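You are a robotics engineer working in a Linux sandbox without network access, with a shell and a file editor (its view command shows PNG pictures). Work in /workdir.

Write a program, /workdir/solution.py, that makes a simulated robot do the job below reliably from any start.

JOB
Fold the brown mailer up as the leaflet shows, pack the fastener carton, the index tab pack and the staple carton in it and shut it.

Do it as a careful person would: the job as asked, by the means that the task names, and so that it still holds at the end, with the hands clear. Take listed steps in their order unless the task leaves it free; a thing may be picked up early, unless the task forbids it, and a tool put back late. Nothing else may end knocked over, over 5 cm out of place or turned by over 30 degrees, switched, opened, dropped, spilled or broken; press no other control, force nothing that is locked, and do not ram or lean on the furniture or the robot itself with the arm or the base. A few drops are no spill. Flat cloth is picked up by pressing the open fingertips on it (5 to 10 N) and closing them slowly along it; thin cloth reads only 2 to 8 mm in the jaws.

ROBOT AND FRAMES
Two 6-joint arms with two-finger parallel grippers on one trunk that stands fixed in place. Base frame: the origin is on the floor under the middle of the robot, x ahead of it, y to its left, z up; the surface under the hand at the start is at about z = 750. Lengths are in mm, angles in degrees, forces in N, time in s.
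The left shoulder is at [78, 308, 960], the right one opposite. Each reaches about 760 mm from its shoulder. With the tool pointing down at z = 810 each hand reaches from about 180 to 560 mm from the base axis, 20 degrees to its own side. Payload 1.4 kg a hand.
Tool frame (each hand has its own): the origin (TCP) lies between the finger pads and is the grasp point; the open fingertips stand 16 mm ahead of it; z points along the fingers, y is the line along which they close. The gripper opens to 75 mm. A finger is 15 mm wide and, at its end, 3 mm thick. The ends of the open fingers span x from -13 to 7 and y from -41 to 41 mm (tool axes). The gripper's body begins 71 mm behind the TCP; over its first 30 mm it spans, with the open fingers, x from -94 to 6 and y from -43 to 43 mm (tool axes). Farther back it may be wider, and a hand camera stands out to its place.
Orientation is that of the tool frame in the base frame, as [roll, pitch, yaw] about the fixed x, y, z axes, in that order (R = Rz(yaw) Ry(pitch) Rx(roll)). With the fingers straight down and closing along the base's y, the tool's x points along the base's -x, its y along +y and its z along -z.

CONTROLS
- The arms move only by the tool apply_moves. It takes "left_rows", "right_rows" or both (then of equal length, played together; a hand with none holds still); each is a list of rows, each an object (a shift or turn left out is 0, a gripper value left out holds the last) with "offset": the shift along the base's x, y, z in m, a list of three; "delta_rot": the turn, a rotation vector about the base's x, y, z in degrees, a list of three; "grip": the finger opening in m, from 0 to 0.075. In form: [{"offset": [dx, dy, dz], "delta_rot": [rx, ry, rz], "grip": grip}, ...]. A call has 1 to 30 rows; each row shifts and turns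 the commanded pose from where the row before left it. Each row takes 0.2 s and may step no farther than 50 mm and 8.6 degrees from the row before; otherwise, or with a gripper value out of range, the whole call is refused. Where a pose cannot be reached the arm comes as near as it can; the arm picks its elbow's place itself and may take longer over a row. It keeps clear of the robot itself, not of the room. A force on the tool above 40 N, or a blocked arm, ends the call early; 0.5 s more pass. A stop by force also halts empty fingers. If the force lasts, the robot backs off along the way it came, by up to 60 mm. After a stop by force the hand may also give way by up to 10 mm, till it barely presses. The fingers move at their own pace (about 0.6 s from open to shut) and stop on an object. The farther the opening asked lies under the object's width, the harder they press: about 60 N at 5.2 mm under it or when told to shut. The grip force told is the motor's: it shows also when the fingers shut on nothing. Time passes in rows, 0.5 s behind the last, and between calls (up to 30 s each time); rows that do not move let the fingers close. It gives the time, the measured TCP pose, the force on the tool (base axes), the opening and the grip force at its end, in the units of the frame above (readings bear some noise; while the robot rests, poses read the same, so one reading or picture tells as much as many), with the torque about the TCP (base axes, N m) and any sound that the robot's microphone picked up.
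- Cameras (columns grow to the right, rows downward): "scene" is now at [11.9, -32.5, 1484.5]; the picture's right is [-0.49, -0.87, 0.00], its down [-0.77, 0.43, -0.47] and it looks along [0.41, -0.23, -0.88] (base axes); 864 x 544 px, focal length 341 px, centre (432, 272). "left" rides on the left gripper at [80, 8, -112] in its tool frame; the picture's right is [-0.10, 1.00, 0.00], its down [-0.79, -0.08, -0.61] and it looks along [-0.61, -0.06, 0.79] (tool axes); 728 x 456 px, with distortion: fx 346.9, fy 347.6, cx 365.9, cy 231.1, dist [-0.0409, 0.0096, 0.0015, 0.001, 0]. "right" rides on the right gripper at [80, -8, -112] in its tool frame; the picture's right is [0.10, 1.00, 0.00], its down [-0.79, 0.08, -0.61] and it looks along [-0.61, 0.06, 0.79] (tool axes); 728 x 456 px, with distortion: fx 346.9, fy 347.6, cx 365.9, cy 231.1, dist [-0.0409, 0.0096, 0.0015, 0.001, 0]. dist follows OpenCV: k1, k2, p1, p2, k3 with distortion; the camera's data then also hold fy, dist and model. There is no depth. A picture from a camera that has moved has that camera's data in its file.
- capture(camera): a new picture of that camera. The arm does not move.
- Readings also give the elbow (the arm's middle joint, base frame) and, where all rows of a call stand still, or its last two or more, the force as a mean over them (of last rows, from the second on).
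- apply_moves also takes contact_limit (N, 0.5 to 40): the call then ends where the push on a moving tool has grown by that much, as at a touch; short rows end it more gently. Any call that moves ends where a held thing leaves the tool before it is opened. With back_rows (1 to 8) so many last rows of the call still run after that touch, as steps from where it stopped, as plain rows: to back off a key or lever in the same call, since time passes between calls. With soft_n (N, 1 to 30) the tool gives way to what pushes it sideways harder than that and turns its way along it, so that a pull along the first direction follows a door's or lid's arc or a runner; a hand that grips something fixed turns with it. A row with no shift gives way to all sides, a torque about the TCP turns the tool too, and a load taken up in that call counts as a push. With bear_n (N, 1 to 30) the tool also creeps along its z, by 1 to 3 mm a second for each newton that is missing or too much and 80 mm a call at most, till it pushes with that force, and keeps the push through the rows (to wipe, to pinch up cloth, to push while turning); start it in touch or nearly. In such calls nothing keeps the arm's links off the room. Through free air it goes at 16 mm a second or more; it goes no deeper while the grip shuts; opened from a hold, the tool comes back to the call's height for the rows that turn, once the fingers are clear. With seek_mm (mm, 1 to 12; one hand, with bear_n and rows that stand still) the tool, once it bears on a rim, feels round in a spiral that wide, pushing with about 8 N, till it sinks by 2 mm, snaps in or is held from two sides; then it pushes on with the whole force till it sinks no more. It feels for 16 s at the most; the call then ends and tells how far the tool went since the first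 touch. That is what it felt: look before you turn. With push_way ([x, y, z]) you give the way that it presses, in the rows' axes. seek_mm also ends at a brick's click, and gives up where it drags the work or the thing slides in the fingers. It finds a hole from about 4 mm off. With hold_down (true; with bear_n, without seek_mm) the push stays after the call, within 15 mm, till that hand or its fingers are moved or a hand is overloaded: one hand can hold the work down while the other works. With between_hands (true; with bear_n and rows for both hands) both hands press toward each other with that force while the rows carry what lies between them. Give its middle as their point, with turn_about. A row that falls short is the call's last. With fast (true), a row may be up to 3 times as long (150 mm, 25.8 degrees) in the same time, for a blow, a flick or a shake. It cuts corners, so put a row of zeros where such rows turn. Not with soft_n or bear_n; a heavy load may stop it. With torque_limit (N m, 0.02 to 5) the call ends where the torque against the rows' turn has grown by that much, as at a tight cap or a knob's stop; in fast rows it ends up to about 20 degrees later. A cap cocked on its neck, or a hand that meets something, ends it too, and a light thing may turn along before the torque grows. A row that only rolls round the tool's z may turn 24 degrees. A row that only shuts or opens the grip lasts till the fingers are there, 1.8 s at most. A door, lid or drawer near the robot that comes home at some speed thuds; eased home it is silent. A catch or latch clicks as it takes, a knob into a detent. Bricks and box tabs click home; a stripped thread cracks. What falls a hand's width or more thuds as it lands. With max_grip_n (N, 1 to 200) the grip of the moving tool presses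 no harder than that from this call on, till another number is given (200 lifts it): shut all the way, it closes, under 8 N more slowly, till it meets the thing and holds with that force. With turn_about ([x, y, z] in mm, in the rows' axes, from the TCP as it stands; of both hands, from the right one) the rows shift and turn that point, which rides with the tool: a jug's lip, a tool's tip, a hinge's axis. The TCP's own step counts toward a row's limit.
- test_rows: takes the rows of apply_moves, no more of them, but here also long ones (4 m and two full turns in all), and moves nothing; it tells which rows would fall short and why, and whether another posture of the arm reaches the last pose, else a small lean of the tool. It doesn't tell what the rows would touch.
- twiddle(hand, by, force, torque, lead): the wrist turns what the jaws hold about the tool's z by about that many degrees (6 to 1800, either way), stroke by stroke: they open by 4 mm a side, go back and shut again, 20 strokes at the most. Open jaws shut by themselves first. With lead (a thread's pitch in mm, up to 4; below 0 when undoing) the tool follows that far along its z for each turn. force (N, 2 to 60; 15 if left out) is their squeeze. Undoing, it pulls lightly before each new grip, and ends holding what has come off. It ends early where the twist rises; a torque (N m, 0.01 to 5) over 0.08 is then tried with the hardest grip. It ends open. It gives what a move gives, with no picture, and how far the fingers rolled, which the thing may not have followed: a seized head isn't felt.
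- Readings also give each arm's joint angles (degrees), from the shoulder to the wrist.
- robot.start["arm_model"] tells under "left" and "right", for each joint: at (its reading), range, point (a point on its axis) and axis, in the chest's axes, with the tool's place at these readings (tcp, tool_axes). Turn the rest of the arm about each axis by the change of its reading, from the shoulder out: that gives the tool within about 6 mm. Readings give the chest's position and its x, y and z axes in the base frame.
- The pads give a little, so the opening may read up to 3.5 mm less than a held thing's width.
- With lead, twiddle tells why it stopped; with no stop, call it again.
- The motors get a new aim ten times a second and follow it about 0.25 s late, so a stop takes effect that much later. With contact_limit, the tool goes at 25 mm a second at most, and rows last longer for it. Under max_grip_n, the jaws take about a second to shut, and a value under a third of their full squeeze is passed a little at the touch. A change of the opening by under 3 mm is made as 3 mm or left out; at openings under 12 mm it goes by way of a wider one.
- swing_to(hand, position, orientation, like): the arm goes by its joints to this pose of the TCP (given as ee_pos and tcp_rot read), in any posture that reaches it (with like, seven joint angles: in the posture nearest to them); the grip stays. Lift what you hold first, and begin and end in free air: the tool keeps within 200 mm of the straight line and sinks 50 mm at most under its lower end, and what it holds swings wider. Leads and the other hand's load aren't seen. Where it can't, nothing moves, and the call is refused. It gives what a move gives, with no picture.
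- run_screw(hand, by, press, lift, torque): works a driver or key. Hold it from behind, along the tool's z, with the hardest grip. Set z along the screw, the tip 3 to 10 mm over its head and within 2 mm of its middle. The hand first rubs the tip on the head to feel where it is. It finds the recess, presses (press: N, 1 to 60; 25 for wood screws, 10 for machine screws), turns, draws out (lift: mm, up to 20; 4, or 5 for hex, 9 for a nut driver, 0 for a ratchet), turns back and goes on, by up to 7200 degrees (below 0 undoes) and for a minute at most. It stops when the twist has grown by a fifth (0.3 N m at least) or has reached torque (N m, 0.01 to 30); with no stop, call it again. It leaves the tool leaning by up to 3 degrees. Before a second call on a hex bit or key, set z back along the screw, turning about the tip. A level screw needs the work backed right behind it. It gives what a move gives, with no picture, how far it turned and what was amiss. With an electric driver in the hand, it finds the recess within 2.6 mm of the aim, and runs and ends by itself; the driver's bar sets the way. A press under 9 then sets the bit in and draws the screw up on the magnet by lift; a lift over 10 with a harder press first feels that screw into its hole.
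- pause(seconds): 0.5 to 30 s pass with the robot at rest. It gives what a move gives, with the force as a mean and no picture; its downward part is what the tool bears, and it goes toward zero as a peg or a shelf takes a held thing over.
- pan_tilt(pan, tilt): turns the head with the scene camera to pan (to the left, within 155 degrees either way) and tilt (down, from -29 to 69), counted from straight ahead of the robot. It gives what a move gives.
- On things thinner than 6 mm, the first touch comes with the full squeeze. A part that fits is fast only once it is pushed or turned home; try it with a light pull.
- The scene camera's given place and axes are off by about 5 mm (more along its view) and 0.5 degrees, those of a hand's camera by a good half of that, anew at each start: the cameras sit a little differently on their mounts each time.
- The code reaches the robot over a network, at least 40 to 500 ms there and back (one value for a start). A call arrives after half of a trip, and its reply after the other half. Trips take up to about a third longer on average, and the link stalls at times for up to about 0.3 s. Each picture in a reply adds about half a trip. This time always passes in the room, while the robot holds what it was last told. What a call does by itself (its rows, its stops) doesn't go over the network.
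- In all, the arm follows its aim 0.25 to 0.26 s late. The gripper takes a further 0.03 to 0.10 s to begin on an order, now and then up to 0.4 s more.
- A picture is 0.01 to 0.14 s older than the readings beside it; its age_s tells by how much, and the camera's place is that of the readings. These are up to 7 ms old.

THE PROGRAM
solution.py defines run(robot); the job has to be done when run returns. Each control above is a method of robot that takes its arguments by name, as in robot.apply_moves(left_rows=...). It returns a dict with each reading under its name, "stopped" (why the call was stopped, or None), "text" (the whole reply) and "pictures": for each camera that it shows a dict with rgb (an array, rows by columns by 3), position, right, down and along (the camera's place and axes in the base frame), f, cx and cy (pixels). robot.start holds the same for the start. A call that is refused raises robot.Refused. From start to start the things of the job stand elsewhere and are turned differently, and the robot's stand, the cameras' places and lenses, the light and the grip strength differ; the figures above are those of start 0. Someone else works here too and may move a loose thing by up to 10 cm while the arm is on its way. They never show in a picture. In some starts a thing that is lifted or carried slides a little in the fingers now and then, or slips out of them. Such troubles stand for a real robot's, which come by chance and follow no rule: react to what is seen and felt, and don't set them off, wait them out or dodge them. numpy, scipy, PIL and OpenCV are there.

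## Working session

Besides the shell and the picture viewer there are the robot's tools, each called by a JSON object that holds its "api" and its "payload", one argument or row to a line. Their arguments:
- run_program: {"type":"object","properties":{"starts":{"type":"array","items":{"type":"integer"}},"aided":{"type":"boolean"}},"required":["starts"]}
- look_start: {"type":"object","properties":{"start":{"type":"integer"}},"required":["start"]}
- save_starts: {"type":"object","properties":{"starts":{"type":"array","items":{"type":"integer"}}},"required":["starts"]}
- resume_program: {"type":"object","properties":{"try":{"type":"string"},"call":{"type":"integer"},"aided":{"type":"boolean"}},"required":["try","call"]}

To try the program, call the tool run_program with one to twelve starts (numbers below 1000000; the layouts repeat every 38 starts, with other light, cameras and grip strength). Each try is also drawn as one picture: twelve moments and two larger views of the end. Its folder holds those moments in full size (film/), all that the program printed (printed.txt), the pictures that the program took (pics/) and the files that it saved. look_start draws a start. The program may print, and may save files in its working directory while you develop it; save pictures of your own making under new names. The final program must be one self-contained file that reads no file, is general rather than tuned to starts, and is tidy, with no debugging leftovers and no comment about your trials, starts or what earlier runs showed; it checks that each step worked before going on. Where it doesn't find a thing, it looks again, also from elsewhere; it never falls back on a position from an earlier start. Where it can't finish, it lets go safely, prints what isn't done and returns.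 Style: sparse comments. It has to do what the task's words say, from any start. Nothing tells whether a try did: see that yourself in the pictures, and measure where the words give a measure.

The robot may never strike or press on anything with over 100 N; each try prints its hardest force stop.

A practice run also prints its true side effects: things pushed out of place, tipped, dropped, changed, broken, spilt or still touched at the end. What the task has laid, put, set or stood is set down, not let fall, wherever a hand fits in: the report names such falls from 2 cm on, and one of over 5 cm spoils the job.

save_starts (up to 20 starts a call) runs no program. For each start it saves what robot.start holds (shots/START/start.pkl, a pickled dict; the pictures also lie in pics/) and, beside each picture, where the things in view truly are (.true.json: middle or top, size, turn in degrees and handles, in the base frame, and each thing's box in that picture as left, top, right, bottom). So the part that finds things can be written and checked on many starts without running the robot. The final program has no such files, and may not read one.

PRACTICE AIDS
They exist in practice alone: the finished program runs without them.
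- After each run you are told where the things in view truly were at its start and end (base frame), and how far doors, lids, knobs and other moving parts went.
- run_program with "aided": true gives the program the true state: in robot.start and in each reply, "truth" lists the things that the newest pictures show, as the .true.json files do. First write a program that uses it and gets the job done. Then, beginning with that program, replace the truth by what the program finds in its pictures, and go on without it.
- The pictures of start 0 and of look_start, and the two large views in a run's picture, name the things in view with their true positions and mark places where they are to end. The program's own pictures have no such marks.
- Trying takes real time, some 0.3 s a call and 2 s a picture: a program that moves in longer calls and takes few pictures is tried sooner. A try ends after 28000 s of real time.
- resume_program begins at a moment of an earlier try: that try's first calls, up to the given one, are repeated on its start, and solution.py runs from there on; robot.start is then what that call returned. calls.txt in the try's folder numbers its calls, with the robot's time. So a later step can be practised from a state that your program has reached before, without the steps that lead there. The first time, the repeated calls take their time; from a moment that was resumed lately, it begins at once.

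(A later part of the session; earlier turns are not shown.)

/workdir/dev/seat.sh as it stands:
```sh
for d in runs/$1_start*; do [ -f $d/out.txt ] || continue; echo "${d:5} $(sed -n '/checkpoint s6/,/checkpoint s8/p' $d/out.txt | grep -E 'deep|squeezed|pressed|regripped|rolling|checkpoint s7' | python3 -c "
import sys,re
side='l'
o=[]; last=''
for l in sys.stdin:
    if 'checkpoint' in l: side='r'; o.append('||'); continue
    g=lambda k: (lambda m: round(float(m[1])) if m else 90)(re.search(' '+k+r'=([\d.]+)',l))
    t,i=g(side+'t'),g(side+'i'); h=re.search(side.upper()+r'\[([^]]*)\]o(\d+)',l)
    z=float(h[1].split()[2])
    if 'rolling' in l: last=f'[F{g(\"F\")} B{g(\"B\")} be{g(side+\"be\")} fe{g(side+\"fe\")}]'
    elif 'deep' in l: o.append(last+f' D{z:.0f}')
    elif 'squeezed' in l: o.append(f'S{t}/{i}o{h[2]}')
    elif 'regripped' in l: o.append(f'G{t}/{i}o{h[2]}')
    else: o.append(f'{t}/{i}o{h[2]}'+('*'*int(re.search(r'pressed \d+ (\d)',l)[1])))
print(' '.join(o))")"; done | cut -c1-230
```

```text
truly, parts that move: brown mailer left front ear turns from 90 (shut) to 0 (open) degrees: -0 at the start, -58.9 to 158.8 on the way, 89.5 at the end; brown mailer left outer wall turns from 90 (shut) to 0 (open) degrees: -0 at the start, -1.5 to 90.5 on the way, 89.6 at the end; brown mailer left wall top turns from 90 (shut) to 0 (open) degrees: 0 at the start, -0.1 to 97.5 on the way, 82.7 at the end; brown mailer front wall turns from 90 (shut) to 0 (open) degrees: 0 at the start, -0.4 to 155.3 on the way, 89.3 at the end; brown mailer left inner wall turns from 90 (shut) to 0 (open) degrees: 0 at the start, -0.1 to 111.4 on the way, 96.7 at the end; brown mailer left back ear turns from 90 (shut) to 0 (open) degrees: 0 at the start, -0.1 to 163.1 on the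 way, 89.5 at the end; brown mailer back wall turns from 90 (shut) to 0 (open) degrees: -0 at the start, -0 to 92.4 on the way, 91.1 at the end; brown mailer right front ear turns from 90 (shut) to 0 (open) degrees: -0 at the start, -53.5 to 158.5 on the way, 89.5 at the end

start 107: the program ran to its end; ended at 1089 s after 548 calls; force stops 0; side effects: none; picture: runs/073_start107/film.png
truly, at the start (base frame, mm): brown mailer middle [404.0, -121.0, 751.0], turned -75.0 degrees; fastener carton middle [340.0, 240.0, 766.0], turned -93.0 degrees; brown mailer inside top [408.0, -120.0, 753.0], turned -75.0 degrees; index tab pack middle [425.0, 240.0, 766.0], turned -90.0 degrees; staple carton middle [510.0, 240.0, 766.0], turned -87.0 degrees; brown mailer left front ear middle [287.0, -33.0, 751.0], turned to -0.0 degrees (shut 90.0, open 0.0); brown mailer front wall middle [316.0, -145.0, 751.0], turned to 0.0 degrees (shut 90.0, open 0.0); brown mailer left outer wall middle [371.0, 3.0, 751.0], turned to -0.0 degrees (shut 90.0, open 0.0); brown mailer left wall top middle [361.0, 39.0, 751.0], turned to 0.0 degrees (shut 90.0, open 0.0); brown mailer left inner wall middle [351.0, 75.0, 751.0], turned to 0.0 degrees (shut 90.0, open 0.0); brown mailer left back ear middle [462.0, 14.0, 751.0], turned to 0.0 degrees (shut 90.0, open 0.0); goods board middle [425.0, 240.0, 754.0], turned -90.0 degrees; brown mailer right front ear middle [347.0, -256.0, 751.0], turned to -0.0 degrees (shut 90.0, open 0.0); brown mailer back wall middle [493.0, -97.0, 751.0], turned to -0.0 degrees (shut 90.0, open 0.0); brown mailer right outer wall middle [438.0, -244.0, 751.0], turned to -0.0 degrees (shut 90.0, open 0.0); brown mailer right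 wall top middle [448.0, -281.0, 751.0], turned to 0.0 degrees (shut 90.0, open 0.0)
truly, at the end (base frame, mm): brown mailer middle [405.0, -103.0, 751.0], turned -81.0 degrees; index tab pack middle [406.0, -106.0, 778.0], turned -81.0 degrees; staple carton middle [407.0, -107.0, 794.0], turned -80.0 degrees; brown mailer right front ear middle [387.0, -197.0, 785.0], turned to 89.5 degrees (shut 90.0, open 0.0); brown mailer right wall top middle [419.0, -192.0, 821.0], turned to 83.9 degrees (shut 90.0, open 0.0); brown mailer right outer wall middle [419.0, -196.0, 786.0], turned to 89.6 degrees (shut 90.0, open 0.0); goods board middle [425.0, 240.0, 754.0], turned -90.0 degrees; brown mailer right inner wall middle [418.0, -189.0, 787.0], turned to 95.4 degrees (shut 90.0, open 0.0); brown mailer right lid wing middle [418.0, -181.0, 793.0], turned to 97.7 degrees (shut 90.0, open 0.0); cleaning drawer middle [363.0, -550.0, 637.0], slid to 0.0 (shut 0.0, open 270.0); brown mailer right back ear middle [450.0, -188.0, 784.0], turned to 89.5 degrees (shut 90.0, open 0.0); brown mailer front wall middle [348.0, -112.0, 786.0], turned to 89.3 degrees (shut 90.0, open 0.0); brown mailer tuck flap middle [351.0, -112.0, 785.0], turned to 88.4 degrees (shut 90.0, open 0.0); brown mailer lid middle [405.0, -103.0, 818.0], turned to 91.3 degrees (shut 90.0, open 0.0); stationery drawer middle [364.0, 250.0, 637.0], slid to 0.0 (shut 0.0, open 270.0); dusting cloth middle [633.0, -618.0, 833.0], its own corners [[761.0, -602.0, 825.0], [750.0, -587.0, 830.0], [752.0, -584.0, 836.0], [751.0, -610.0, 841.0]], 27% lying open
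truly, parts that move: brown mailer left front ear turns from 90 (shut) to 0 (open) degrees: -0 at the start, -58 to 159 on the way, 89.9 at the end; brown mailer front wall turns from 90 (shut) to 0 (open) degrees: 0 at the start, -0.1 to 155 on the way, 89.3 at the end; brown mailer left outer wall turns from 90 (shut) to 0 (open) degrees: -0 at the start, -0.9 to 90.5 on the way, 89.6 at the end; brown mailer left wall top turns from 90 (shut) to 0 (open) degrees: 0 at the start, 0 to 98.3 on the way, 84.6 at the end; brown mailer left inner wall turns from 90 (shut) to 0 (open) degrees: 0 at the start, 0 to 108.9 on the way, 94.8 at the end; brown mailer left back ear turns from 90 (shut) to 0 (open) degrees: 0 at the start, 0 to 164.7 on the way, 89.5 at the end; brown mailer right front ear turns from 90 (shut) to 0 (open) degrees: -0 at the start, -53 to 160.5 on the way, 89.5 at the end; brown mailer back wall turns from 90 (shut) to 0 (open) degrees: -0 at the start, -0 to 92.4 on the way, 91.1 at the end

start 108: the program ran to its end; ended at 1180 s after 592 calls; force stops 0; side effects: none; picture: runs/073_start108/film.png
truly, at the start (base frame, mm): brown mailer middle [364.0, -225.0, 751.0], turned -77.0 degrees; fastener carton middle [340.0, 140.0, 766.0], turned -93.0 degrees; brown mailer inside top [368.0, -224.0, 753.0], turned -77.0 degrees; index tab pack middle [425.0, 140.0, 766.0], turned -90.0 degrees; staple carton middle [510.0, 140.0, 766.0], turned -87.0 degrees; brown mailer left front ear middle [251.0, -131.0, 751.0], turned to -0.0 degrees (shut 90.0, open 0.0); brown mailer left outer wall middle [337.0, -100.0, 751.0], turned to -0.0 degrees (shut 90.0, open 0.0); brown mailer left wall top middle [328.0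, -63.0, 751.0], turned to 0.0 degrees (shut 90.0, open 0.0); brown mailer front wall middle [275.0, -244.0, 751.0], turned to 0.0 degrees (shut 90.0, open 0.0); brown mailer left inner wall middle [320.0, -26.0, 751.0], turned to 0.0 degrees (shut 90.0, open 0.0); brown mailer left back ear middle [428.0, -92.0, 751.0], turned to 0.0 degrees (shut 90.0, open 0.0); brown mailer back wall middle [454.0, -205.0, 751.0], turned to -0.0 degrees (shut 90.0, open 0.0); brown mailer right front ear middle [301.0, -357.0, 751.0], turned to -0.0 degrees (shut 90.0, open 0.0); brown mailer right outer wall middle [392.0, -349.0, 751.0], turned to -0.0 degrees (shut 90.0, open 0.0); brown mailer left lid wing middle [519.0, -80.0, 751.0], turned to 0.0 degrees (shut 90.0, open 0.0); brown mailer right back ear middle [478.0, -318.0, 751.0], turned to 0.0 degrees (shut 90.0, open 0.0)
truly, at the end (base frame, mm): brown mailer middle [406.0, -97.0, 751.0], turned -82.0 degrees; fastener carton middle [415.0, -102.0, 761.0], turned -81.0 degrees; brown mailer inside top [409.0, -97.0, 753.0], turned -82.0 degrees; index tab pack middle [410.0, -104.0, 778.0], turned -81.0 degrees; staple carton middle [412.0, -107.0, 794.0], turned -82.0 degrees; brown mailer right wall top middle [419.0, -186.0, 821.0], turned to 82.7 degrees (shut 90.0, open 0.0); brown mailer right front ear middle [387.0, -191.0, 785.0], turned to 89.5 degrees (shut 90.0, open 0.0); brown mailer right outer wall middle [419.0, -190.0, 786.0], turned to 89.6 degrees (shut 90.0, open 0.0); brown mailer right inner wall middle [418.0, -183.0, 787.0], turned to 96.6 degrees (shut 90.0, open 0.0); brown mailer right lid wing middle [418.0, -175.0, 793.0], turned to 97.9 degrees (shut 90.0, open 0.0); brown mailer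 right back ear middle [449.0, -182.0, 784.0], turned to 89.5 degrees (shut 90.0, open 0.0); brown mailer front wall middle [348.0, -106.0, 786.0], turned to 89.3 degrees (shut 90.0, open 0.0); brown mailer tuck flap middle [351.0, -105.0, 785.0], turned to 88.4 degrees (shut 90.0, open 0.0); cleaning drawer middle [363.0, -650.0, 637.0], slid to 0.0 (shut 0.0, open 270.0); brown mailer lid middle [406.0, -97.0, 818.0], turned to 91.3 degrees (shut 90.0, open 0.0); goods board middle [425.0, 140.0, 754.0], turned -90.0 degrees
truly, parts that move: brown mailer left front ear turns from 90 (shut) to 0 (open) degrees: -0 at the start, -57 to 157.6 on the way, 89.7 at the end; brown mailer left outer wall turns from 90 (shut) to 0 (open) degrees: -0 at the start, -1.3 to 90.4 on the way, 89.6 at the end; brown mailer left wall top turns from 90 (shut) to 0 (open) degrees: 0 at the start, 0 to 98 on the way, 84.8 at the end; brown mailer front wall turns from 90 (shut) to 0 (open) degrees: 0 at the start, 0 to 154.7 on the way, 89.3 at the end; brown mailer left inner wall turns from 90 (shut) to 0 (open) degrees: 0 at the start, 0 to 108.8 on the way, 94.6 at the end; brown mailer left back ear turns from 90 (shut) to 0 (open) degrees: 0 at the start, -0.6 to 160.3 on the way, 89.5 at the end; brown mailer back wall turns from 90 (shut) to 0 (open) degrees: -0 at the start, -0 to 92.4 on the way, 91.1 at the end; brown mailer right front ear turns from 90 (shut) to 0 (open) degrees: -0 at the start, -51.4 to 163.3 on the way, 89.5 at the end

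start 109: the program ran to its end; ended at 1119 s after 548 calls; force stops 0; side effects: none; picture: runs/073_start109/film.png
truly, at the start (base frame, mm): brown mailer middle [468.0, -222.0, 751.0], turned -108.0 degrees; fastener carton middle [440.0, 140.0, 766.0], turned -93.0 degrees; brown mailer inside top [472.0, -223.0, 753.0], turned -108.0 degrees; index tab pack middle [525.0, 140.0, 766.0], turned -90.0 degrees; staple carton middle [610.0, 140.0, 766.0], turned -87.0 degrees; brown mailer front wall middle [381.0, -194.0, 751.0], turned to 0.0 degrees (shut 90.0, open 0.0); brown mailer right front ear middle [347.0, -305.0, 751.0], turned to -0.0 degrees (shut 90.0, open 0.0); brown mailer left front ear middle [417.0, -84.0, 751.0], turned to -0.0 degrees (shut 90.0, open 0.0); goods board middle [525.0, 140.0, 754.0], turned -90.0 degrees; brown mailer right outer wall middle [430.0, -344.0, 751.0], turned to -0.0 degrees (shut 90.0, open 0.0); brown mailer left outer wall middle [507.0, -100.0, 751.0], turned to -0.0 degrees (shut 90.0, open 0.0); brown mailer right wall top middle [418.0, -380.0, 751.0], turned to 0.0 degrees (shut 90.0, open 0.0); brown mailer left wall top middle [518.0, -64.0, 751.0], turned to 0.0 degrees (shut 90.0, open 0.0); brown mailer left inner wall middle [530.0, -28.0, 751.0], turned to 0.0 degrees (shut 90.0, open 0.0); brown mailer right inner wall middle [407.0, -415.0, 751.0], turned to 0.0 degrees (shut 90.0, open 0.0); brown mailer back wall middle [556.0, -250.0, 751.0], turned to -0.0 degrees (shut 90.0, open 0.0)
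truly, at the end (base frame, mm): brown mailer middle [408.0, -101.0, 751.0], turned -82.0 degrees; fastener carton middle [414.0, -106.0, 761.0], turned -80.0 degrees; index tab pack middle [411.0, -110.0, 778.0], turned -80.0 degrees; staple carton middle [408.0, -110.0, 794.0], turned -80.0 degrees; brown mailer right front ear middle [389.0, -195.0, 785.0], turned to 89.5 degrees (shut 90.0, open 0.0); brown mailer right wall top middle [421.0, -190.0, 821.0], turned to 82.5 degrees (shut 90.0, open 0.0); brown mailer right outer wall middle [422.0, -194.0, 786.0], turned to 89.6 degrees (shut 90.0, open 0.0); brown mailer right inner wall middle [420.0, -187.0, 787.0], turned to 96.9 degrees (shut 90.0, open 0.0); brown mailer right lid wing middle [421.0, -178.0, 793.0], turned to 99.1 degrees (shut 90.0, open 0.0); brown mailer right back ear middle [452.0, -186.0, 784.0], turned to 89.5 degrees (shut 90.0, open 0.0); brown mailer front wall middle [350.0, -110.0, 786.0], turned to 89.3 degrees (shut 90.0, open 0.0); brown mailer tuck flap middle [353.0, -109.0, 785.0], turned to 88.4 degrees (shut 90.0, open 0.0); brown mailer lid middle [408.0, -101.0, 818.0], turned to 91.3 degrees (shut 90.0, open 0.0); cleaning drawer middle [463.0, -650.0, 637.0], slid to 0.0 (shut 0.0, open 270.0); brown mailer back wall middle [464.0, -93.0, 786.0], turned to 91.1 degrees (shut 90.0, open 0.0)
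truly, parts that move: brown mailer front wall turns from 90 (shut) to 0 (open) degrees: 0 at the start, 0 to 154.8 on the way, 89.3 at the end; brown mailer right front ear turns from 90 (shut) to 0 (open) degrees: -0 at the start, -52.2 to 161.6 on the way, 89.5 at the end; brown mailer left front ear turns from 90 (shut) to 0 (open) degrees: -0 at the start, -57.6 to 159.8 on the way, 89.5 at the end; brown mailer right outer wall turns from 90 (shut) to 0 (open) degrees: -0 at the start, -0.1 to 90.4 on the way, 89.6 at the end; brown mailer left outer wall turns from 90 (shut) to 0 (open) degrees: -0 at the start, -1.6 to 90.5 on the way, 89.6 at the end; brown mailer right wall top turns from 90 (shut) to 0 (open) degrees: 0 at the start, -0.2 to 98.6 on the way, 82.5 at the end; brown mailer left wall top turns from 90 (shut) to 0 (open) degrees: 0 at the start, -0.4 to 98.1 on the way, 84 at the end; brown mailer left inner wall turns from 90 (shut) to 0 (open) degrees: 0 at the start, -0.3 to 109.2 on the way, 95.4 at the end

start 110: the program ran to its end; ended at 1080 s after 558 calls; force stops 0; side effects: none; picture: runs/073_start110/film.png
truly, at the start (base frame, mm): brown mailer middle [444.0, -225.0, 751.0], turned -57.0 degrees; fastener carton middle [390.0, 190.0, 766.0], turned -93.0 degrees; brown mailer inside top [447.0, -223.0, 753.0], turned -57.0 degrees; index tab pack middle [475.0, 190.0, 766.0], turned -90.0 degrees; staple carton middle [560.0, 190.0, 766.0], turned -87.0 degrees; brown mailer left front ear middle [305.0, -176.0, 751.0], turned to -0.0 degrees (shut 90.0, open 0.0); brown mailer left outer wall middle [375.0, -117.0, 751.0], turned to -0.0 degrees (shut 90.0, open 0.0); brown mailer left wall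 top middle [355.0, -85.0, 751.0], turned to 0.0 degrees (shut 90.0, open 0.0); brown mailer left inner wall middle [335.0, -54.0, 751.0], turned to 0.0 degrees (shut 90.0, open 0.0); brown mailer front wall middle [367.0, -274.0, 751.0], turned to 0.0 degrees (shut 90.0, open 0.0); brown mailer left back ear middle [458.0, -79.0, 751.0], turned to 0.0 degrees (shut 90.0, open 0.0); brown mailer back wall middle [522.0, -175.0, 751.0], turned to -0.0 degrees (shut 90.0, open 0.0); brown mailer right front ear middle [430.0, -371.0, 751.0], turned to -0.0 degrees (shut 90.0, open 0.0); brown mailer left lid wing middle [540.0, -36.0, 751.0], turned to 0.0 degrees (shut 90.0, open 0.0); brown mailer right outer wall middle [513.0, -333.0, 751.0], turned to -0.0 degrees (shut 90.0, open 0.0); goods board middle [475.0, 190.0, 754.0], turned -90.0 degrees
truly, at the end (base frame, mm): brown mailer middle [385.0, -112.0, 751.0], turned -84.0 degrees; brown mailer inside top [389.0, -111.0, 753.0], turned -84.0 degrees; index tab pack middle [391.0, -112.0, 778.0], turned -82.0 degrees; staple carton middle [390.0, -114.0, 794.0], turned -82.0 degrees; brown mailer right front ear middle [363.0, -205.0, 785.0], turned to 89.5 degrees (shut 90.0, open 0.0); brown mailer right wall top middle [395.0, -201.0, 820.0], turned to 90.5 degrees (shut 90.0, open 0.0); brown mailer right outer wall middle [396.0, -205.0, 786.0], turned to 89.6 degrees (shut 90.0, open 0.0); brown mailer right inner wall middle [395.0, -198.0, 786.0], turned to 88.9 degrees (shut 90.0, open 0.0); brown mailer right lid wing middle [395.0, -190.0, 793.0], turned to 97.5 degrees (shut 90.0, open 0.0); brown mailer right back ear middle [426.0, -198.0, 784.0], turned to 89.5 degrees (shut 90.0, open 0.0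); brown mailer front wall middle [328.0, -118.0, 786.0], turned to 89.3 degrees (shut 90.0, open 0.0); brown mailer tuck flap middle [331.0, -118.0, 785.0], turned to 88.4 degrees (shut 90.0, open 0.0); goods board middle [475.0, 190.0, 754.0], turned -90.0 degrees; cleaning drawer middle [413.0, -600.0, 637.0], slid to 0.0 (shut 0.0, open 270.0); brown mailer lid middle [385.0, -112.0, 818.0], turned to 91.3 degrees (shut 90.0, open 0.0); stationery drawer middle [414.0, 200.0, 637.0], slid to 0.0 (shut 0.0, open 270.0)
truly, parts that move: brown mailer left front ear turns from 90 (shut) to 0 (open) degrees: -0 at the start, -57.7 to 156 on the way, 89.6 at the end; brown mailer left outer wall turns from 90 (shut) to 0 (open) degrees: -0 at the start, -1.6 to 90.4 on the way, 89.6 at the end; brown mailer left wall top turns from 90 (shut) to 0 (open) degrees: 0 at the start, -0.2 to 98 on the way, 85 at the end; brown mailer left inner wall turns from 90 (shut) to 0 (open) degrees: 0 at the start, 0 to 109.7 on the way, 94.4 at the end; brown mailer front wall turns from 90 (shut) to 0 (open) degrees: 0 at the start, 0 to 154.9 on the way, 89.3 at the end; brown mailer left back ear turns from 90 (shut) to 0 (open) degrees: 0 at the start, -0.1 to 163.1 on the way, 89.5 at the end; brown mailer back wall turns from 90 (shut) to 0 (open) degrees: -0 at the start, -0 to 91.3 on the way, 91.1 at the end; brown mailer right front ear turns from 90 (shut) to 0 (open) degrees: -0 at the start, -51.6 to 160.3 on the way, 89.5 at the end

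start 111: the program ran to its end; ended at 1121 s after 566 calls; force stops 0; side effects: none; picture: runs/073_start111/film.png
truly, at the start (base frame, mm): brown mailer middle [403.0, -65.0, 751.0], turned -105.0 degrees; fastener carton middle [390.0, 290.0, 766.0], turned -93.0 degrees; brown mailer inside top [407.0, -66.0, 753.0], turned -105.0 degrees; index tab pack middle [475.0, 290.0, 766.0], turned -90.0 degrees; staple carton middle [560.0, 290.0, 766.0], turned -87.0 degrees; brown mailer front wall middle [314.0, -41.0, 751.0], turned to 0.0 degrees (shut 90.0, open 0.0); brown mailer right front ear middle [285.0, -152.0, 751.0], turned to -0.0 degrees (shut 90.0, open 0.0); brown mailer right outer wall middle [369.0, -188.0, 751.0], turned to -0.0 degrees (shut 90.0, open 0.0); brown mailer right wall top middle [359.0, -225.0, 751.0], turned to 0.0 degrees (shut 90.0, open 0.0); brown mailer left front ear middle [346.0, 70.0, 751.0], turned to -0.0 degrees (shut 90.0, open 0.0); brown mailer back wall middle [492.0, -90.0, 751.0], turned to -0.0 degrees (shut 90.0, open 0.0); brown mailer left outer wall middle [437.0, 58.0, 751.0], turned to -0.0 degrees (shut 90.0, open 0.0); brown mailer right back ear middle [459.0, -201.0, 751.0], turned to 0.0 degrees (shut 90.0, open 0.0); brown mailer right inner wall middle [349.0, -261.0, 751.0], turned to 0.0 degrees (shut 90.0, open 0.0); brown mailer left wall top middle [447.0, 95.0, 751.0], turned to 0.0 degrees (shut 90.0, open 0.0); brown mailer left back ear middle [521.0, 22.0, 751.0], turned to 0.0 degrees (shut 90.0, open 0.0)
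truly, at the end (base frame, mm): brown mailer middle [411.0, -107.0, 751.0], turned -83.0 degrees; brown mailer inside top [415.0, -106.0, 753.0], turned -83.0 degrees; index tab pack middle [415.0, -112.0, 778.0], turned -82.0 degrees; staple carton middle [413.0, -109.0, 794.0], turned -82.0 degrees; brown mailer right front ear middle [390.0, -200.0, 785.0], turned to 89.5 degrees (shut 90.0, open 0.0); brown mailer right wall top middle [422.0, -196.0, 821.0], turned to 84.3 degrees (shut 90.0, open 0.0); goods board middle [475.0, 290.0, 754.0], turned -90.0 degrees; brown mailer right outer wall middle [422.0, -200.0, 786.0], turned to 89.6 degrees (shut 90.0, open 0.0); brown mailer right inner wall middle [421.0, -193.0, 787.0], turned to 95.1 degrees (shut 90.0, open 0.0); brown mailer right lid wing middle [422.0, -185.0, 793.0], turned to 97.5 degrees (shut 90.0, open 0.0); cleaning drawer middle [413.0, -500.0, 637.0], slid to 0.0 (shut 0.0, open 270.0); brown mailer right back ear middle [453.0, -193.0, 784.0], turned to 89.5 degrees (shut 90.0, open 0.0); stationery drawer middle [414.0, 300.0, 637.0], slid to 0.0 (shut 0.0, open 270.0); brown mailer front wall middle [353.0, -114.0, 786.0], turned to 89.3 degrees (shut 90.0, open 0.0); brown mailer tuck flap middle [356.0, -113.0, 785.0], turned to 88.4 degrees (shut 90.0, open 0.0); brown mailer lid middle [411.0, -107.0, 818.0], turned to 91.3 degrees (shut 90.0, open 0.0)
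truly, parts that move: brown mailer front wall turns from 90 (shut) to 0 (open) degrees: 0 at the start, -0.3 to 154.4 on the way, 89.3 at the end; brown mailer right front ear turns from 90 (shut) to 0 (open) degrees: -0 at the start, -50.9 to 160.8 on the way, 89.5 at the end; brown mailer right outer wall turns from 90 (shut) to 0 (open) degrees: -0 at the start, -0 to 90.3 on the way, 89.6 at the end; brown mailer right wall top turns from 90 (shut) to 0 (open) degrees: 0 at the start, -0.1 to 98.1 on the way, 84.3 at the end; brown mailer left front ear turns from 90 (shut) to 0 (open) degrees: -0 at the start, -56 to 158 on the way, 89.7 at the end; brown mailer back wall turns from 90 (shut) to 0 (open) degrees: -0 at the start, -0 to 92.4 on the way, 91.1 at the end; brown mailer left outer wall turns from 90 (shut) to 0 (open) degrees: -0 at the start, -1.3 to 90.4 on the way, 89.6 at the end; brown mailer right back ear turns from 90 (shut) to 0 (open) degrees: 0 at the start, 0 to 156.6 on the way, 89.5 at the end

start 112: the program ran to its end; ended at 1286 s after 647 calls; force stops 0; side effects: none; picture: runs/073_start112/film.png
truly, at the start (base frame, mm): brown mailer middle [392.0, -262.0, 751.0], turned -83.0 degrees; fastener carton middle [350.0, 98.0, 766.0], turned -92.0 degrees; brown mailer inside top [396.0, -261.0, 753.0], turned -83.0 degrees; index tab pack middle [435.0, 100.0, 766.0], turned -89.0 degrees; staple carton middle [520.0, 102.0, 766.0], turned -85.0 degrees; brown mailer front wall middle [301.0, -274.0, 751.0], turned to 0.0 degrees (shut 90.0, open 0.0); brown mailer left front ear middle [287.0, -159.0, 751.0], turned to -0.0 degrees (shut 90.0, open 0.0); brown mailer left outer wall middle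 [375.0, -135.0, 751.0], turned to -0.0 degrees (shut 90.0, open 0.0); brown mailer right front ear middle [317.0, -388.0, 751.0], turned to -0.0 degrees (shut 90.0, open 0.0); brown mailer left wall top middle [371.0, -97.0, 751.0], turned to 0.0 degrees (shut 90.0, open 0.0); brown mailer back wall middle [483.0, -250.0, 751.0], turned to -0.0 degrees (shut 90.0, open 0.0); brown mailer right outer wall middle [408.0, -389.0, 751.0], turned to -0.0 degrees (shut 90.0, open 0.0); brown mailer left back ear middle [467.0, -136.0, 751.0], turned to 0.0 degrees (shut 90.0, open 0.0); brown mailer left inner wall middle [366.0, -60.0, 751.0], turned to 0.0 degrees (shut 90.0, open 0.0); brown mailer right wall top middle [413.0, -426.0, 751.0], turned to 0.0 degrees (shut 90.0, open 0.0); brown mailer right back ear middle [496.0, -365.0, 751.0], turned to 0.0 degrees (shut 90.0, open 0.0)
truly, at the end (base frame, mm): brown mailer middle [396.0, -95.0, 751.0], turned -80.0 degrees; fastener carton middle [402.0, -97.0, 761.0], turned -78.0 degrees; index tab pack middle [397.0, -100.0, 778.0], turned -77.0 degrees; staple carton middle [399.0, -95.0, 794.0], turned -76.0 degrees; brown mailer right front ear middle [381.0, -189.0, 785.0], turned to 89.5 degrees (shut 90.0, open 0.0); brown mailer right wall top middle [412.0, -184.0, 821.0], turned to 85.4 degrees (shut 90.0, open 0.0); brown mailer right outer wall middle [413.0, -187.0, 786.0], turned to 89.6 degrees (shut 90.0, open 0.0); brown mailer right inner wall middle [412.0, -180.0, 787.0], turned to 94.0 degrees (shut 90.0, open 0.0); brown mailer right lid wing middle [412.0, -173.0, 793.0], turned to 95.8 degrees (shut 90.0, open 0.0); brown mailer right back ear middle [443.0, -178.0, 784.0], turned to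 89.5 degrees (shut 90.0, open 0.0); brown mailer front wall middle [339.0, -105.0, 786.0], turned to 89.3 degrees (shut 90.0, open 0.0); brown mailer tuck flap middle [342.0, -105.0, 785.0], turned to 88.4 degrees (shut 90.0, open 0.0); brown mailer lid middle [397.0, -95.0, 818.0], turned to 91.3 degrees (shut 90.0, open 0.0); cleaning drawer middle [363.0, -700.0, 637.0], slid to 0.0 (shut 0.0, open 270.0); brown mailer back wall middle [452.0, -85.0, 786.0], turned to 91.1 degrees (shut 90.0, open 0.0)
truly, parts that move: brown mailer front wall turns from 90 (shut) to 0 (open) degrees: 0 at the start, -0.1 to 154.4 on the way, 89.3 at the end; brown mailer left front ear turns from 90 (shut) to 0 (open) degrees: -0 at the start, -56.2 to 158.5 on the way, 89.8 at the end; brown mailer left outer wall turns from 90 (shut) to 0 (open) degrees: -0 at the start, -0.2 to 90.4 on the way, 89.6 at the end; brown mailer right front ear turns from 90 (shut) to 0 (open) degrees: -0 at the start, -50 to 160.9 on the way, 89.5 at the end; brown mailer left wall top turns from 90 (shut) to 0 (open) degrees: 0 at the start, 0 to 98.1 on the way, 85.5 at the end; brown mailer back wall turns from 90 (shut) to 0 (open) degrees: -0 at the start, -0 to 91.1 on the way, 91.1 at the end; brown mailer right outer wall turns from 90 (shut) to 0 (open) degrees: -0 at the start, -0 to 90.4 on the way, 89.6 at the end; brown mailer left back ear turns from 90 (shut) to 0 (open) degrees: 0 at the start, -0.4 to 162.3 on the way, 89.5 at the end

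start 113: the program ran to its end; ended at 1032 s after 538 calls; force stops 0; side effects: none; picture: runs/073_start113/film.png
truly, at the start (base frame, mm): brown mailer middle [445.0, -273.0, 751.0], turned -87.0 degrees; fastener carton middle [423.0, 101.0, 766.0], turned -94.0 degrees; brown mailer inside top [449.0, -273.0, 753.0], turned -87.0 degrees; index tab pack middle [508.0, 100.0, 766.0], turned -90.0 degrees; staple carton middle [593.0, 100.0, 766.0], turned -87.0 degrees; brown mailer left front ear middle [348.0, -162.0, 751.0], turned to -0.0 degrees (shut 90.0, open 0.0); brown mailer front wall middle [353.0, -278.0, 751.0], turned to 0.0 degrees (shut 90.0, open 0.0); brown mailer left outer wall middle [438.0, -145.0, 751.0], turned to -0.0 degrees (shut 90.0, open 0.0); brown mailer left wall top middle [436.0, -107.0, 751.0], turned to 0.0 degrees (shut 90.0, open 0.0); brown mailer left inner wall middle [434.0, -70.0, 751.0], turned to 0.0 degrees (shut 90.0, open 0.0); brown mailer left back ear middle [529.0, -152.0, 751.0], turned to 0.0 degrees (shut 90.0, open 0.0); brown mailer right front ear middle [361.0, -393.0, 751.0], turned to -0.0 degrees (shut 90.0, open 0.0); brown mailer back wall middle [537.0, -268.0, 751.0], turned to -0.0 degrees (shut 90.0, open 0.0); brown mailer right outer wall middle [452.0, -401.0, 751.0], turned to -0.0 degrees (shut 90.0, open 0.0); brown mailer right wall top middle [454.0, -438.0, 751.0], turned to 0.0 degrees (shut 90.0, open 0.0); brown mailer left lid wing middle [621.0, -155.0, 751.0], turned to 0.0 degrees (shut 90.0, open 0.0)
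truly, at the end (base frame, mm): brown mailer middle [407.0, -108.0, 751.0], turned -83.0 degrees; brown mailer inside top [411.0, -107.0, 753.0], turned -83.0 degrees; index tab pack middle [414.0, -112.0, 778.0], turned -81.0 degrees; staple carton middle [412.0, -114.0, 794.0], turned -81.0 degrees; brown mailer right front ear middle [387.0, -201.0, 785.0], turned to 89.5 degrees (shut 90.0, open 0.0); brown mailer right wall top middle [419.0, -197.0, 821.0], turned to 83.1 degrees (shut 90.0, open 0.0); brown mailer right outer wall middle [419.0, -201.0, 786.0], turned to 89.6 degrees (shut 90.0, open 0.0); brown mailer right inner wall middle [418.0, -194.0, 787.0], turned to 96.3 degrees (shut 90.0, open 0.0); brown mailer right lid wing middle [419.0, -186.0, 793.0], turned to 95.6 degrees (shut 90.0, open 0.0); brown mailer right back ear middle [450.0, -193.0, 784.0], turned to 89.5 degrees (shut 90.0, open 0.0); brown mailer front wall middle [350.0, -115.0, 786.0], turned to 89.3 degrees (shut 90.0, open 0.0); brown mailer tuck flap middle [353.0, -115.0, 785.0], turned to 88.4 degrees (shut 90.0, open 0.0); brown mailer lid middle [407.0, -108.0, 818.0], turned to 91.3 degrees (shut 90.0, open 0.0); brown mailer back wall middle [464.0, -101.0, 786.0], turned to 91.1 degrees (shut 90.0, open 0.0)
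truly, parts that move: brown mailer left front ear turns from 90 (shut) to 0 (open) degrees: -0 at the start, -58.2 to 159.8 on the way, 89.8 at the end; brown mailer front wall turns from 90 (shut) to 0 (open) degrees: 0 at the start, 0 to 155 on the way, 89.3 at the end; brown mailer left outer wall turns from 90 (shut) to 0 (open) degrees: -0 at the start, -1.2 to 90.4 on the way, 89.6 at the end; brown mailer left wall top turns from 90 (shut) to 0 (open) degrees: 0 at the start, 0 to 98 on the way, 83.2 at the end; brown mailer left inner wall turns from 90 (shut) to 0 (open) degrees: 0 at the start, 0 to 104.1 on the way, 96.1 at the end; brown mailer left back ear turns from 90 (shut) to 0 (open) degrees: 0 at the start, -0.8 to 158.6 on the way, 89.5 at the end; brown mailer right front ear turns from 90 (shut) to 0 (open) degrees: -0 at the start, -53.3 to 158.7 on the way, 89.5 at the end; brown mailer back wall turns from 90 (shut) to 0 (open) degrees: -0 at the start, -0 to 92.4 on the way, 91.1 at the end

start 114: the program ran to its end; ended at 1073 s after 554 calls; force stops 0; side effects: none; picture: runs/073_start114/film.png
truly, at the start (base frame, mm): brown mailer middle [455.0, -299.0, 751.0], turned -12.0 degrees; fastener carton middle [379.0, 147.0, 766.0], turned -94.0 degrees; brown mailer inside top [456.0, -295.0, 753.0], turned -12.0 degrees; index tab pack middle [464.0, 147.0, 766.0], turned -90.0 degrees; staple carton middle [549.0, 147.0, 766.0], turned -87.0 degrees; brown mailer left back ear middle [362.0, -186.0, 751.0], turned to 0.0 degrees (shut 90.0, open 0.0); brown mailer left inner wall middle [257.0, -255.0, 751.0], turned to -0.0 degrees (shut 90.0, open 0.0); brown mailer left wall top middle [293.0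, -264.0, 751.0], turned to -0.0 degrees (shut 90.0, open 0.0); brown mailer left outer wall middle [330.0, -272.0, 751.0], turned to -0.0 degrees (shut 90.0, open 0.0); brown mailer left lid wing middle [390.0, -98.0, 751.0], turned to 0.0 degrees (shut 90.0, open 0.0); brown mailer left front ear middle [323.0, -363.0, 751.0], turned to -0.0 degrees (shut 90.0, open 0.0); brown mailer back wall middle [475.0, -209.0, 751.0], turned to -0.0 degrees (shut 90.0, open 0.0); brown mailer lid middle [495.0, -121.0, 751.0], turned to 0.0 degrees (shut 90.0, open 0.0); brown mailer front wall middle [435.0, -389.0, 751.0], turned to 0.0 degrees (shut 90.0, open 0.0); brown mailer tuck flap middle [513.0, -37.0, 751.0], turned to -0.0 degrees (shut 90.0, open 0.0); brown mailer right back ear middle [588.0, -236.0, 751.0], turned to 0.0 degrees (shut 90.0, open 0.0)
truly, at the end (base frame, mm): brown mailer middle [410.0, -102.0, 751.0], turned -80.0 degrees; index tab pack middle [414.0, -103.0, 778.0], turned -80.0 degrees; staple carton middle [415.0, -103.0, 794.0], turned -80.0 degrees; brown mailer right front ear middle [394.0, -196.0, 785.0], turned to 89.5 degrees (shut 90.0, open 0.0); brown mailer right wall top middle [426.0, -191.0, 821.0], turned to 84.5 degrees (shut 90.0, open 0.0); brown mailer right outer wall middle [426.0, -194.0, 786.0], turned to 89.6 degrees (shut 90.0, open 0.0); brown mailer right inner wall middle [425.0, -187.0, 787.0], turned to 94.9 degrees (shut 90.0, open 0.0); brown mailer right lid wing middle [425.0, -180.0, 793.0], turned to 96.5 degrees (shut 90.0, open 0.0); brown mailer right back ear middle [456.0, -186.0, 784.0], turned to 89.5 degrees (shut 90.0, open 0.0); brown mailer front wall middle [353.0, -112.0, 786.0], turned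 to 89.3 degrees (shut 90.0, open 0.0); brown mailer tuck flap middle [356.0, -111.0, 785.0], turned to 88.4 degrees (shut 90.0, open 0.0); brown mailer lid middle [411.0, -102.0, 818.0], turned to 91.3 degrees (shut 90.0, open 0.0); cleaning drawer middle [413.0, -650.0, 637.0], slid to 0.0 (shut 0.0, open 270.0); goods board middle [464.0, 147.0, 754.0], turned -90.0 degrees; brown mailer back wall middle [466.0, -92.0, 786.0], turned to 91.1 degrees (shut 90.0, open 0.0)
truly, parts that move: brown mailer left back ear turns from 90 (shut) to 0 (open) degrees: 0 at the start, -0.1 to 164.7 on the way, 89.5 at the end; brown mailer left inner wall turns from 90 (shut) to 0 (open) degrees: -0 at the start, -0 to 105 on the way, 94.1 at the end; brown mailer left wall top turns from 90 (shut) to 0 (open) degrees: -0 at the start, -0.1 to 98 on the way, 85.3 at the end; brown mailer left outer wall turns from 90 (shut) to 0 (open) degrees: -0 at the start, -1.4 to 90.4 on the way, 89.6 at the end; brown mailer left lid wing turns from 90 (shut) to 0 (open) degrees: 0 at the start, 0 to 167.6 on the way, 96.4 at the end; brown mailer left front ear turns from 90 (shut) to 0 (open) degrees: -0 at the start, -54.5 to 156.7 on the way, 89.6 at the end; brown mailer back wall turns from 90 (shut) to 0 (open) degrees: -0 at the start, -0 to 92.4 on the way, 91.1 at the end; brown mailer lid turns from 90 (shut) to 0 (open) degrees: 0 at the start, -8.7 to 91.3 on the way, 91.3 at the end

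start 115: the program ran to its end; ended at 1044 s after 570 calls; force stops 0; side effects: none; picture: runs/073_start115/film.png
truly, at the start (base frame, mm): brown mailer middle [375.0, -171.0, 751.0], turned -98.0 degrees; fastener carton middle [305.0, 196.0, 766.0], turned -94.0 degrees; brown mailer inside top [378.0, -172.0, 753.0], turned -98.0 degrees; index tab pack middle [390.0, 196.0, 766.0], turned -91.0 degrees; staple carton middle [475.0, 195.0, 766.0], turned -87.0 degrees; goods board middle [390.0, 196.0, 754.0], turned -91.0 degrees; brown mailer left inner wall middle [403.0, 30.0, 751.0], turned to 0.0 degrees (shut 90.0, open 0.0); brown mailer left wall top middle [398.0, -7.0, 751.0], turned to 0.0 degrees (shut 90.0, open 0.0); brown mailer left front ear middle [301.0, -44.0, 751.0], turned to -0.0 degrees (shut 90.0, open 0.0); brown mailer front wall middle [284.0, -158.0, 751.0], turned to 0.0 degrees (shut 90.0, open 0.0); brown mailer left outer wall middle [392.0, -44.0, 751.0], turned to -0.0 degrees (shut 90.0, open 0.0); brown mailer right front ear middle [269.0, -273.0, 751.0], turned to -0.0 degrees (shut 90.0, open 0.0); brown mailer left back ear middle [480.0, -69.0, 751.0], turned to 0.0 degrees (shut 90.0, open 0.0); brown mailer back wall middle [466.0, -184.0, 751.0], turned to -0.0 degrees (shut 90.0, open 0.0); brown mailer right outer wall middle [357.0, -298.0, 751.0], turned to -0.0 degrees (shut 90.0, open 0.0); brown mailer right wall top middle [351.0, -335.0, 751.0], turned to 0.0 degrees (shut 90.0, open 0.0)
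truly, at the end (base frame, mm): brown mailer middle [406.0, -105.0, 751.0], turned -81.0 degrees; index tab pack middle [413.0, -110.0, 778.0], turned -80.0 degrees; staple carton middle [412.0, -106.0, 794.0], turned -80.0 degrees; brown mailer right front ear middle [389.0, -199.0, 785.0], turned to 89.5 degrees (shut 90.0, open 0.0); brown mailer right wall top middle [421.0, -194.0, 821.0], turned to 85.2 degrees (shut 90.0, open 0.0); brown mailer right outer wall middle [421.0, -197.0, 786.0], turned to 89.6 degrees (shut 90.0, open 0.0); brown mailer right inner wall middle [420.0, -190.0, 787.0], turned to 94.2 degrees (shut 90.0, open 0.0); brown mailer right lid wing middle [420.0, -182.0, 793.0], turned to 97.9 degrees (shut 90.0, open 0.0); goods board middle [390.0, 196.0, 754.0], turned -91.0 degrees; cleaning drawer middle [314.0, -600.0, 637.0], slid to 0.0 (shut 0.0, open 270.0); brown mailer right back ear middle [451.0, -189.0, 784.0], turned to 89.5 degrees (shut 90.0, open 0.0); brown mailer front wall middle [349.0, -114.0, 786.0], turned to 89.3 degrees (shut 90.0, open 0.0); brown mailer tuck flap middle [352.0, -114.0, 785.0], turned to 88.4 degrees (shut 90.0, open 0.0); brown mailer lid middle [406.0, -105.0, 818.0], turned to 91.3 degrees (shut 90.0, open 0.0); dusting cloth middle [583.0, -668.0, 833.0], its own corners [[711.0, -651.0, 825.0], [700.0, -637.0, 830.0], [702.0, -634.0, 836.0], [702.0, -660.0, 841.0]], 27% lying open; index card middle [610.0, 520.0, 751.0], turned -87.0 degrees
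truly, parts that move: brown mailer left inner wall turns from 90 (shut) to 0 (open) degrees: 0 at the start, 0 to 108.3 on the way, 95.2 at the end; brown mailer left wall top turns from 90 (shut) to 0 (open) degrees: 0 at the start, 0 to 98.1 on the way, 84.2 at the end; brown mailer left front ear turns from 90 (shut) to 0 (open) degrees: -0 at the start, -57.4 to 159.5 on the way, 89.6 at the end; brown mailer front wall turns from 90 (shut) to 0 (open) degrees: 0 at the start, -0.8 to 154.8 on the way, 89.3 at the end; brown mailer left outer wall turns from 90 (shut) to 0 (open) degrees: -0 at the start, -1.3 to 90.4 on the way, 89.6 at the end; brown mailer right front ear turns from 90 (shut) to 0 (open) degrees: -0 at the start, -52 to 159.7 on the way, 89.5 at the end; brown mailer left back ear turns from 90 (shut) to 0 (open) degrees: 0 at the start, -0.8 to 155.4 on the way, 89.5 at the end; brown mailer back wall turns from 90 (shut) to 0 (open) degrees: -0 at the start, -0 to 91.1 on the way, 91.1 at the end
```

```bash
cd /workdir; bash dev/seat.sh 073; grep -E "^Trouble|^TB|^Not done" runs/073_*/out.txt | cut -c6-220
```

```text
073_start104 [F90 B90 be107 fe94] D11 S73/108o9 G75/105o9 81/100o9** || [F88 B90 be90 fe94] D14 S80/101o9 G81/99o9
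073_start105 [F90 B90 be100 fe95] D12 S75/105o8 G76/104o9 83/97o10** || [F90 B90 be90 fe93] D13 S75/105o8 G79/102o8 84/96o9**
073_start106 [F90 B90 be100 fe94] D11 S70/110o9 G69/111o8 81/100o9** || [F88 B90 be90 fe90] D8 S76/105o8 G79/101o8 90/90o9**
073_start107 [F88 B88 be110 fe94] D11 S72/109o9 G76/104o9 82/98o9** || [F90 B90 be90 fe90] D12 S72/108o8 G78/103o8 82/99o9**
073_start108 [F90 B90 be100 fe94] D12 S77/104o8 G78/102o8 82/98o9** || [F90 B90 be92 fe92] D13 S81/100o9 G81/99o9
073_start109 [F90 B90 be95 fe95] D12 S75/105o8 G77/103o8 81/100o9** || [F90 B90 be90 fe90] D11 S72/108o8 G78/103o8 81/100o9**
073_start110 [F90 B90 be104 fe92] D7 S72/108o9 G77/103o9 83/98o9** || [F88 B90 be90 fe90] D9 S73/107o9 G78/102o9 90/90o9**
073_start111 [F90 B88 be103 fe94] D10 S72/108o9 G77/103o9 82/98o9** || [F90 B90 be90 fe95] D11 S76/104o9 G79/102o9 82/98o9**
073_start112 [F90 B90 be99 fe94] D6 S78/103o9 G79/102o8 81/99o9** || [F88 B90 be90 fe90] D12 S73/107o9 G79/101o8 82/98o9**
073_start113 [F90 B90 be93 fe94] D6 S76/104o8 G78/102o9 80/100o9** || [F90 B90 be90 fe92] D13 S73/107o8 G78/102o9 82/99o9**
073_start114 [F90 B87 be108 fe93] D12 S75/105o9 G78/102o9 81/99o9** || [F90 B90 be90 fe90] D10 S72/108o8 G78/102o9 82/98o9**
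073_start115 [F90 B88 be92 fe95] D12 S72/108o9 G76/104o9 82/99o9** || [F90 B90 be90 fe94] D11 S75/105o9 G78/103o9 82/98o9**
073_start108/out.txt:TB check:219 < crease_front_ear:475 < <lambda>:975 < wrapped:70
073_start108/out.txt:Trouble with the left front ear: the left front ear is not folded far enough.
073_start112/out.txt:TB survey:126 < place_blank:176 < wrapped:70
073_start112/out.txt:Trouble with laying the blank out: the mailer could not be measured.
```

```bash
cd /workdir; head -c 300 solution.py; echo; diff -rq src old/src_073 | grep -v pycache; echo ---112; sed -n '1,/checkpoint s1/p' runs/073_start112/out.txt | cut -c1-200; echo ---108; sed -n '/checkpoint s3/,/checkpoint s4/p' runs/073_start108/out.txt | sed -E 's/  +/ /g' | cut -c1-220
```

```text
import sys; sys.path.insert(0,'/workdir/src')
from dbg import *
import traceback
def run(robot):
    job=start(robot); rig=job.rig
    try: job.work()
    except Exception as e:
        print('TB',' < '.join(f'{f.name}:{f.lineno}' for f in traceback.extract_tb(e.__traceback__)[::-1]),repr(e)); job.n
---112
#23 53s survey 4 2 0.71 [ 396.6 -272.4] -84.1: M=392,-262,751 -83 t0  
#45 103s survey 4 2 0.79 [ 396.4 -272.6] -84.3: M=392,-262,751 -83 t0  
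#67 153s survey 4 2 0.59 [ 396.5 -272.4] -84.4: M=392,-262,751 -83 t0  
TB survey:126 < place_blank:176 < wrapped:70
Trouble with laying the blank out: the mailer could not be measured.
#68 153s trouble: M=392,-262,751 -83 t0  
#94 217s survey 4 3 0.72 [ 396.6 -272.1] -84.3: M=392,-262,751 -83 t0  
#95 217s leaflet 747.0: M=392,-262,751 -83 t0  
#111 250s dragged [ 396.4 -236.8] -56.5: M=390,-226,752 -55 t0  
#123 274s dragged [ 391.  -233.6] -53.5: M=385,-223,752 -52 t0  
#145 326s survey 4 4 0.81 [ 390.5 -234.5] -53.3: M=385,-223,752 -52 t0  
== checkpoint s1 at call 145
---108
== checkpoint s3 at call 129
#132 311s located [ 391.9 -231.9] -51.6 base=10.3 back=10.4 front=99.7 0.81: M=400,-221,763 -49 t11 B=11.1 lfe=-30.8 rfe=-27.7 
#137 322s pinched front: M=401,-220,764 -49 t12 F=97.7 B=12.0 lfe=-30.8 rfe=-27.6 lbe=95.4 R[ 32.2 -41.8 65.7]o2
#141 327s located [ 388.5 -233.2] -84.8 back=10.6 front=99.6 0.74: M=396,-223,751 -83 t0 F=99.5 B=11.6 lfe=-30.8 rfe=-27.6 lbe=95.2 R[ 34.7 -52.5 40.6]o2
#144 335s ear -45 -0.2 -1.9: M=396,-223,751 -83 t0 F=99.5 B=11.6 lfe=-7.7 rfe=-27.6 lbe=95.2 L[-113.5 -78.7 47.1]o0 R[ 33.3 -53.1 40.4]o2
#145 336s ear -27 -0.3 -1.4: M=396,-223,751 -83 t0 F=99.5 B=11.6 rfe=-27.6 lbe=95.2 L[-122.4 -71.2 46.3]o0 R[ 33.3 -53.1 40.4]o2
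#146 337s ear -9 -0.4 -2.9: M=396,-224,752 -83 t0 F=99.5 B=11.6 lfe=12.5 rfe=-27.6 lbe=95.2 L[-126.6 -59.1 44.5]o0 R[ 33.2 -53.1 40.4]o2
#147 339s ear 10 -0.2 4.3: M=399,-224,752 -84 t0 F=99.6 B=11.6 lfe=12.6 rfe=-27.6 lbe=95.2 L[-126.8 -58. 44.2]o0 R[ 33.2 -53.1 40.4]o2
#151 343s ear 28 2.5 7.2: M=403,-227,752 -87 t0 F=99.7 B=11.7 lfe=13.2 rfe=-27.6 lbe=95.2 L[-125.4 -54.4 44.8]o0 R[ 33.2 -53.3 40.3]o2
#155 347s ear 46 2.5 12.1: M=410,-231,752 -89 t0 F=99.4 B=11.9 lfe=14.5 rfe=-27.6 lbe=95.2 L[-123.5 -52.5 45.6]o0 R[ 33.2 -53.6 40.4]o2
#159 351s ear 64 2.5 13.2: M=421,-238,752 -91 t0 F=97.6 B=12.0 lfe=17.4 rfe=-27.6 lbe=95.2 L[-122.4 -51.8 46. ]o0 R[ 32.9 -54.7 40.3]o2
#163 355s ear 82 2.5 16.7: M=429,-246,752 -92 t0 F=96.2 B=12.0 lfe=21.5 rfe=-27.6 lbe=95.2 L[-120.2 -50.6 46.8]o0 R[ 32.3 -55.5 39.9]o2
#167 360s ear 100 2.5 23.6: M=429,-247,752 -92 t0 F=95.9 B=12.0 lfe=23.5 rfe=-27.6 lbe=95.2 L[-120.5 -48.3 48.6]o0 R[ 32. -55.6 40.2]o2
 !! 168 FORCE left 25 [-11. 19.4 12. ] crease:381 crease_front_ear:474
#171 364s ear 119 2.5 16.9: M=433,-253,752 -92 t0 F=95.2 B=12.0 lfe=26.5 rfe=-27.6 lbe=95.2 L[-118.9 -47.3 48.7]o0 R[ 31.3 -56. 39.8]o2
#173 374s flat left front ear: M=433,-255,752 -92 t0 F=94.7 B=12.0 lfe=31.3 rfe=-27.6 lbe=95.2 L[-115.3 -44.6 47.8]o0 R[ 33. -55.4 39.9]o2
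#177 383s located [ 420.9 -256.8] -89.6 back=10.6 front=94.7 left front ear=-4.3 0.77: M=429,-245,751 -88 t0 F=94.5 B=11.7 lfe=5.7 rfe=-27.6 lbe=95.2 R[ 25.9 -59. 40. ]o2
TB check:219 < crease_front_ear:475 < <lambda>:975 < wrapped:70
Trouble with the left front ear: the left front ear is not folded far enough.
#178 383s trouble: M=429,-245,751 -88 t0 F=94.5 B=11.7 lfe=5.7 rfe=-27.6 lbe=95.2 R[ 30.1 -58.3 40. ]o2
#183 394s located [ 408.4 -248.5] -90.0 left front ear=-7.6 0.76: M=417,-237,763 -88 t12 F=84.5 B=12.2 lfe=5.7 rfe=-27.6 
#184 394s located [ 409. -248.1] -90.1 base=10.4 back=10.1 front=85.3 0.83: M=417,-237,763 -88 t12 F=84.5 B=12.2 lfe=5.7 rfe=-27.6 
#189 406s pinched front: M=419,-236,763 -88 t12 F=84.1 B=12.2 lfe=5.7 rfe=-27.6 lbe=95.2 R[ 31. -52.5 66.5]o2
#193 411s located [ 393.1 -233.8] -85.3 back=10.4 front=83.1 0.67: M=400,-224,752 -83 t0 F=84.3 B=11.4 lfe=5.7 rfe=-27.6 lbe=95.2 R[ 34.4 -59.3 42.1]o2
#196 419s ear -45 -0.8 -8.2: M=400,-223,751 -83 t0 F=84.2 B=11.4 lfe=17.4 rfe=-27.6 lbe=95.2 L[-116.9 -84.8 35.9]o0 R[ 32.3 -64.1 42.1]o2
#197 421s ear -27 -1.1 -3.9: M=400,-223,751 -83 t0 F=84.2 B=11.4 lfe=16.0 rfe=-27.6 lbe=95.2 L[-123.4 -80.5 37. ]o0 R[ 32.3 -64.1 42.1]o2
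#198 422s ear -9 -1.0 -3.9: M=400,-223,751 -83 t0 F=84.2 B=11.4 lfe=21.4 rfe=-27.6 lbe=95.2 L[-129.6 -69.6 38.6]o0 R[ 32.3 -64.1 42. ]o2
#199 423s ear 10 -0.9 -1.9: M=400,-223,751 -83 t0 F=84.2 B=11.4 lfe=28.1 rfe=-27.6 lbe=95.2 L[-131.1 -58.8 39.6]o0 R[ 32.3 -64.2 42. ]o2
#200 424s ear 28 -0.8 0.0: M=400,-223,751 -83 t0 F=84.2 B=11.4 lfe=38.5 rfe=-27.6 lbe=95.2 L[-127.3 -48.2 39.9]o0 R[ 32.2 -64.2 42. ]o2
#201 425s ear 46 -0.7 1.6: M=400,-223,751 -83 t0 F=84.2 B=11.4 lfe=49.4 rfe=-27.6 lbe=95.1 L[-121. -40.1 41.1]o0 R[ 32.2 -64.2 42. ]o2
#202 426s ear 64 -0.5 2.3: M=400,-223,751 -83 t0 F=84.2 B=11.4 lfe=62.5 rfe=-27.6 lbe=95.1 L[-113.5 -31.2 41.8]o0 R[ 32.2 -64.2 42. ]o2
#203 427s ear 82 -0.3 1.6: M=400,-223,751 -83 t0 F=84.2 B=11.4 lfe=79.2 rfe=-27.6 lbe=95.1 L[-102.1 -23.9 42.8]o0 R[ 32.2 -64.2 42. ]o2
#204 428s ear 100 -0.3 0.1: M=400,-223,751 -83 t0 F=84.2 B=11.4 lfe=100.1 rfe=-27.6 lbe=95.1 L[-88.2 -22.9 42.9]o0 R[ 32.2 -64.2 42. ]o2
#205 430s ear 119 -0.2 1.0: M=400,-223,751 -83 t0 F=84.2 B=11.4 lfe=116.8 rfe=-27.6 lbe=95.1 L[-77.1 -25.4 41.9]o0 R[ 32.2 -64.2 42. ]o2
#207 440s flat left front ear: M=400,-223,751 -83 t0 F=84.0 B=11.4 lfe=157.6 rfe=-27.6 lbe=95.1 L[-54.3 -43.1 39.9]o0 R[ 32.1 -64.3 42. ]o2
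#211 449s located [ 393. -233.2] -85.1 back=10.5 front=82.5 left front ear=79.3 0.69: M=400,-223,751 -83 t0 F=84.0 B=11.4 lfe=93.6 rfe=-27.6 lbe=95.1 R[ 32. -64.2 41.9]o2
== checkpoint s4 at call 211
```

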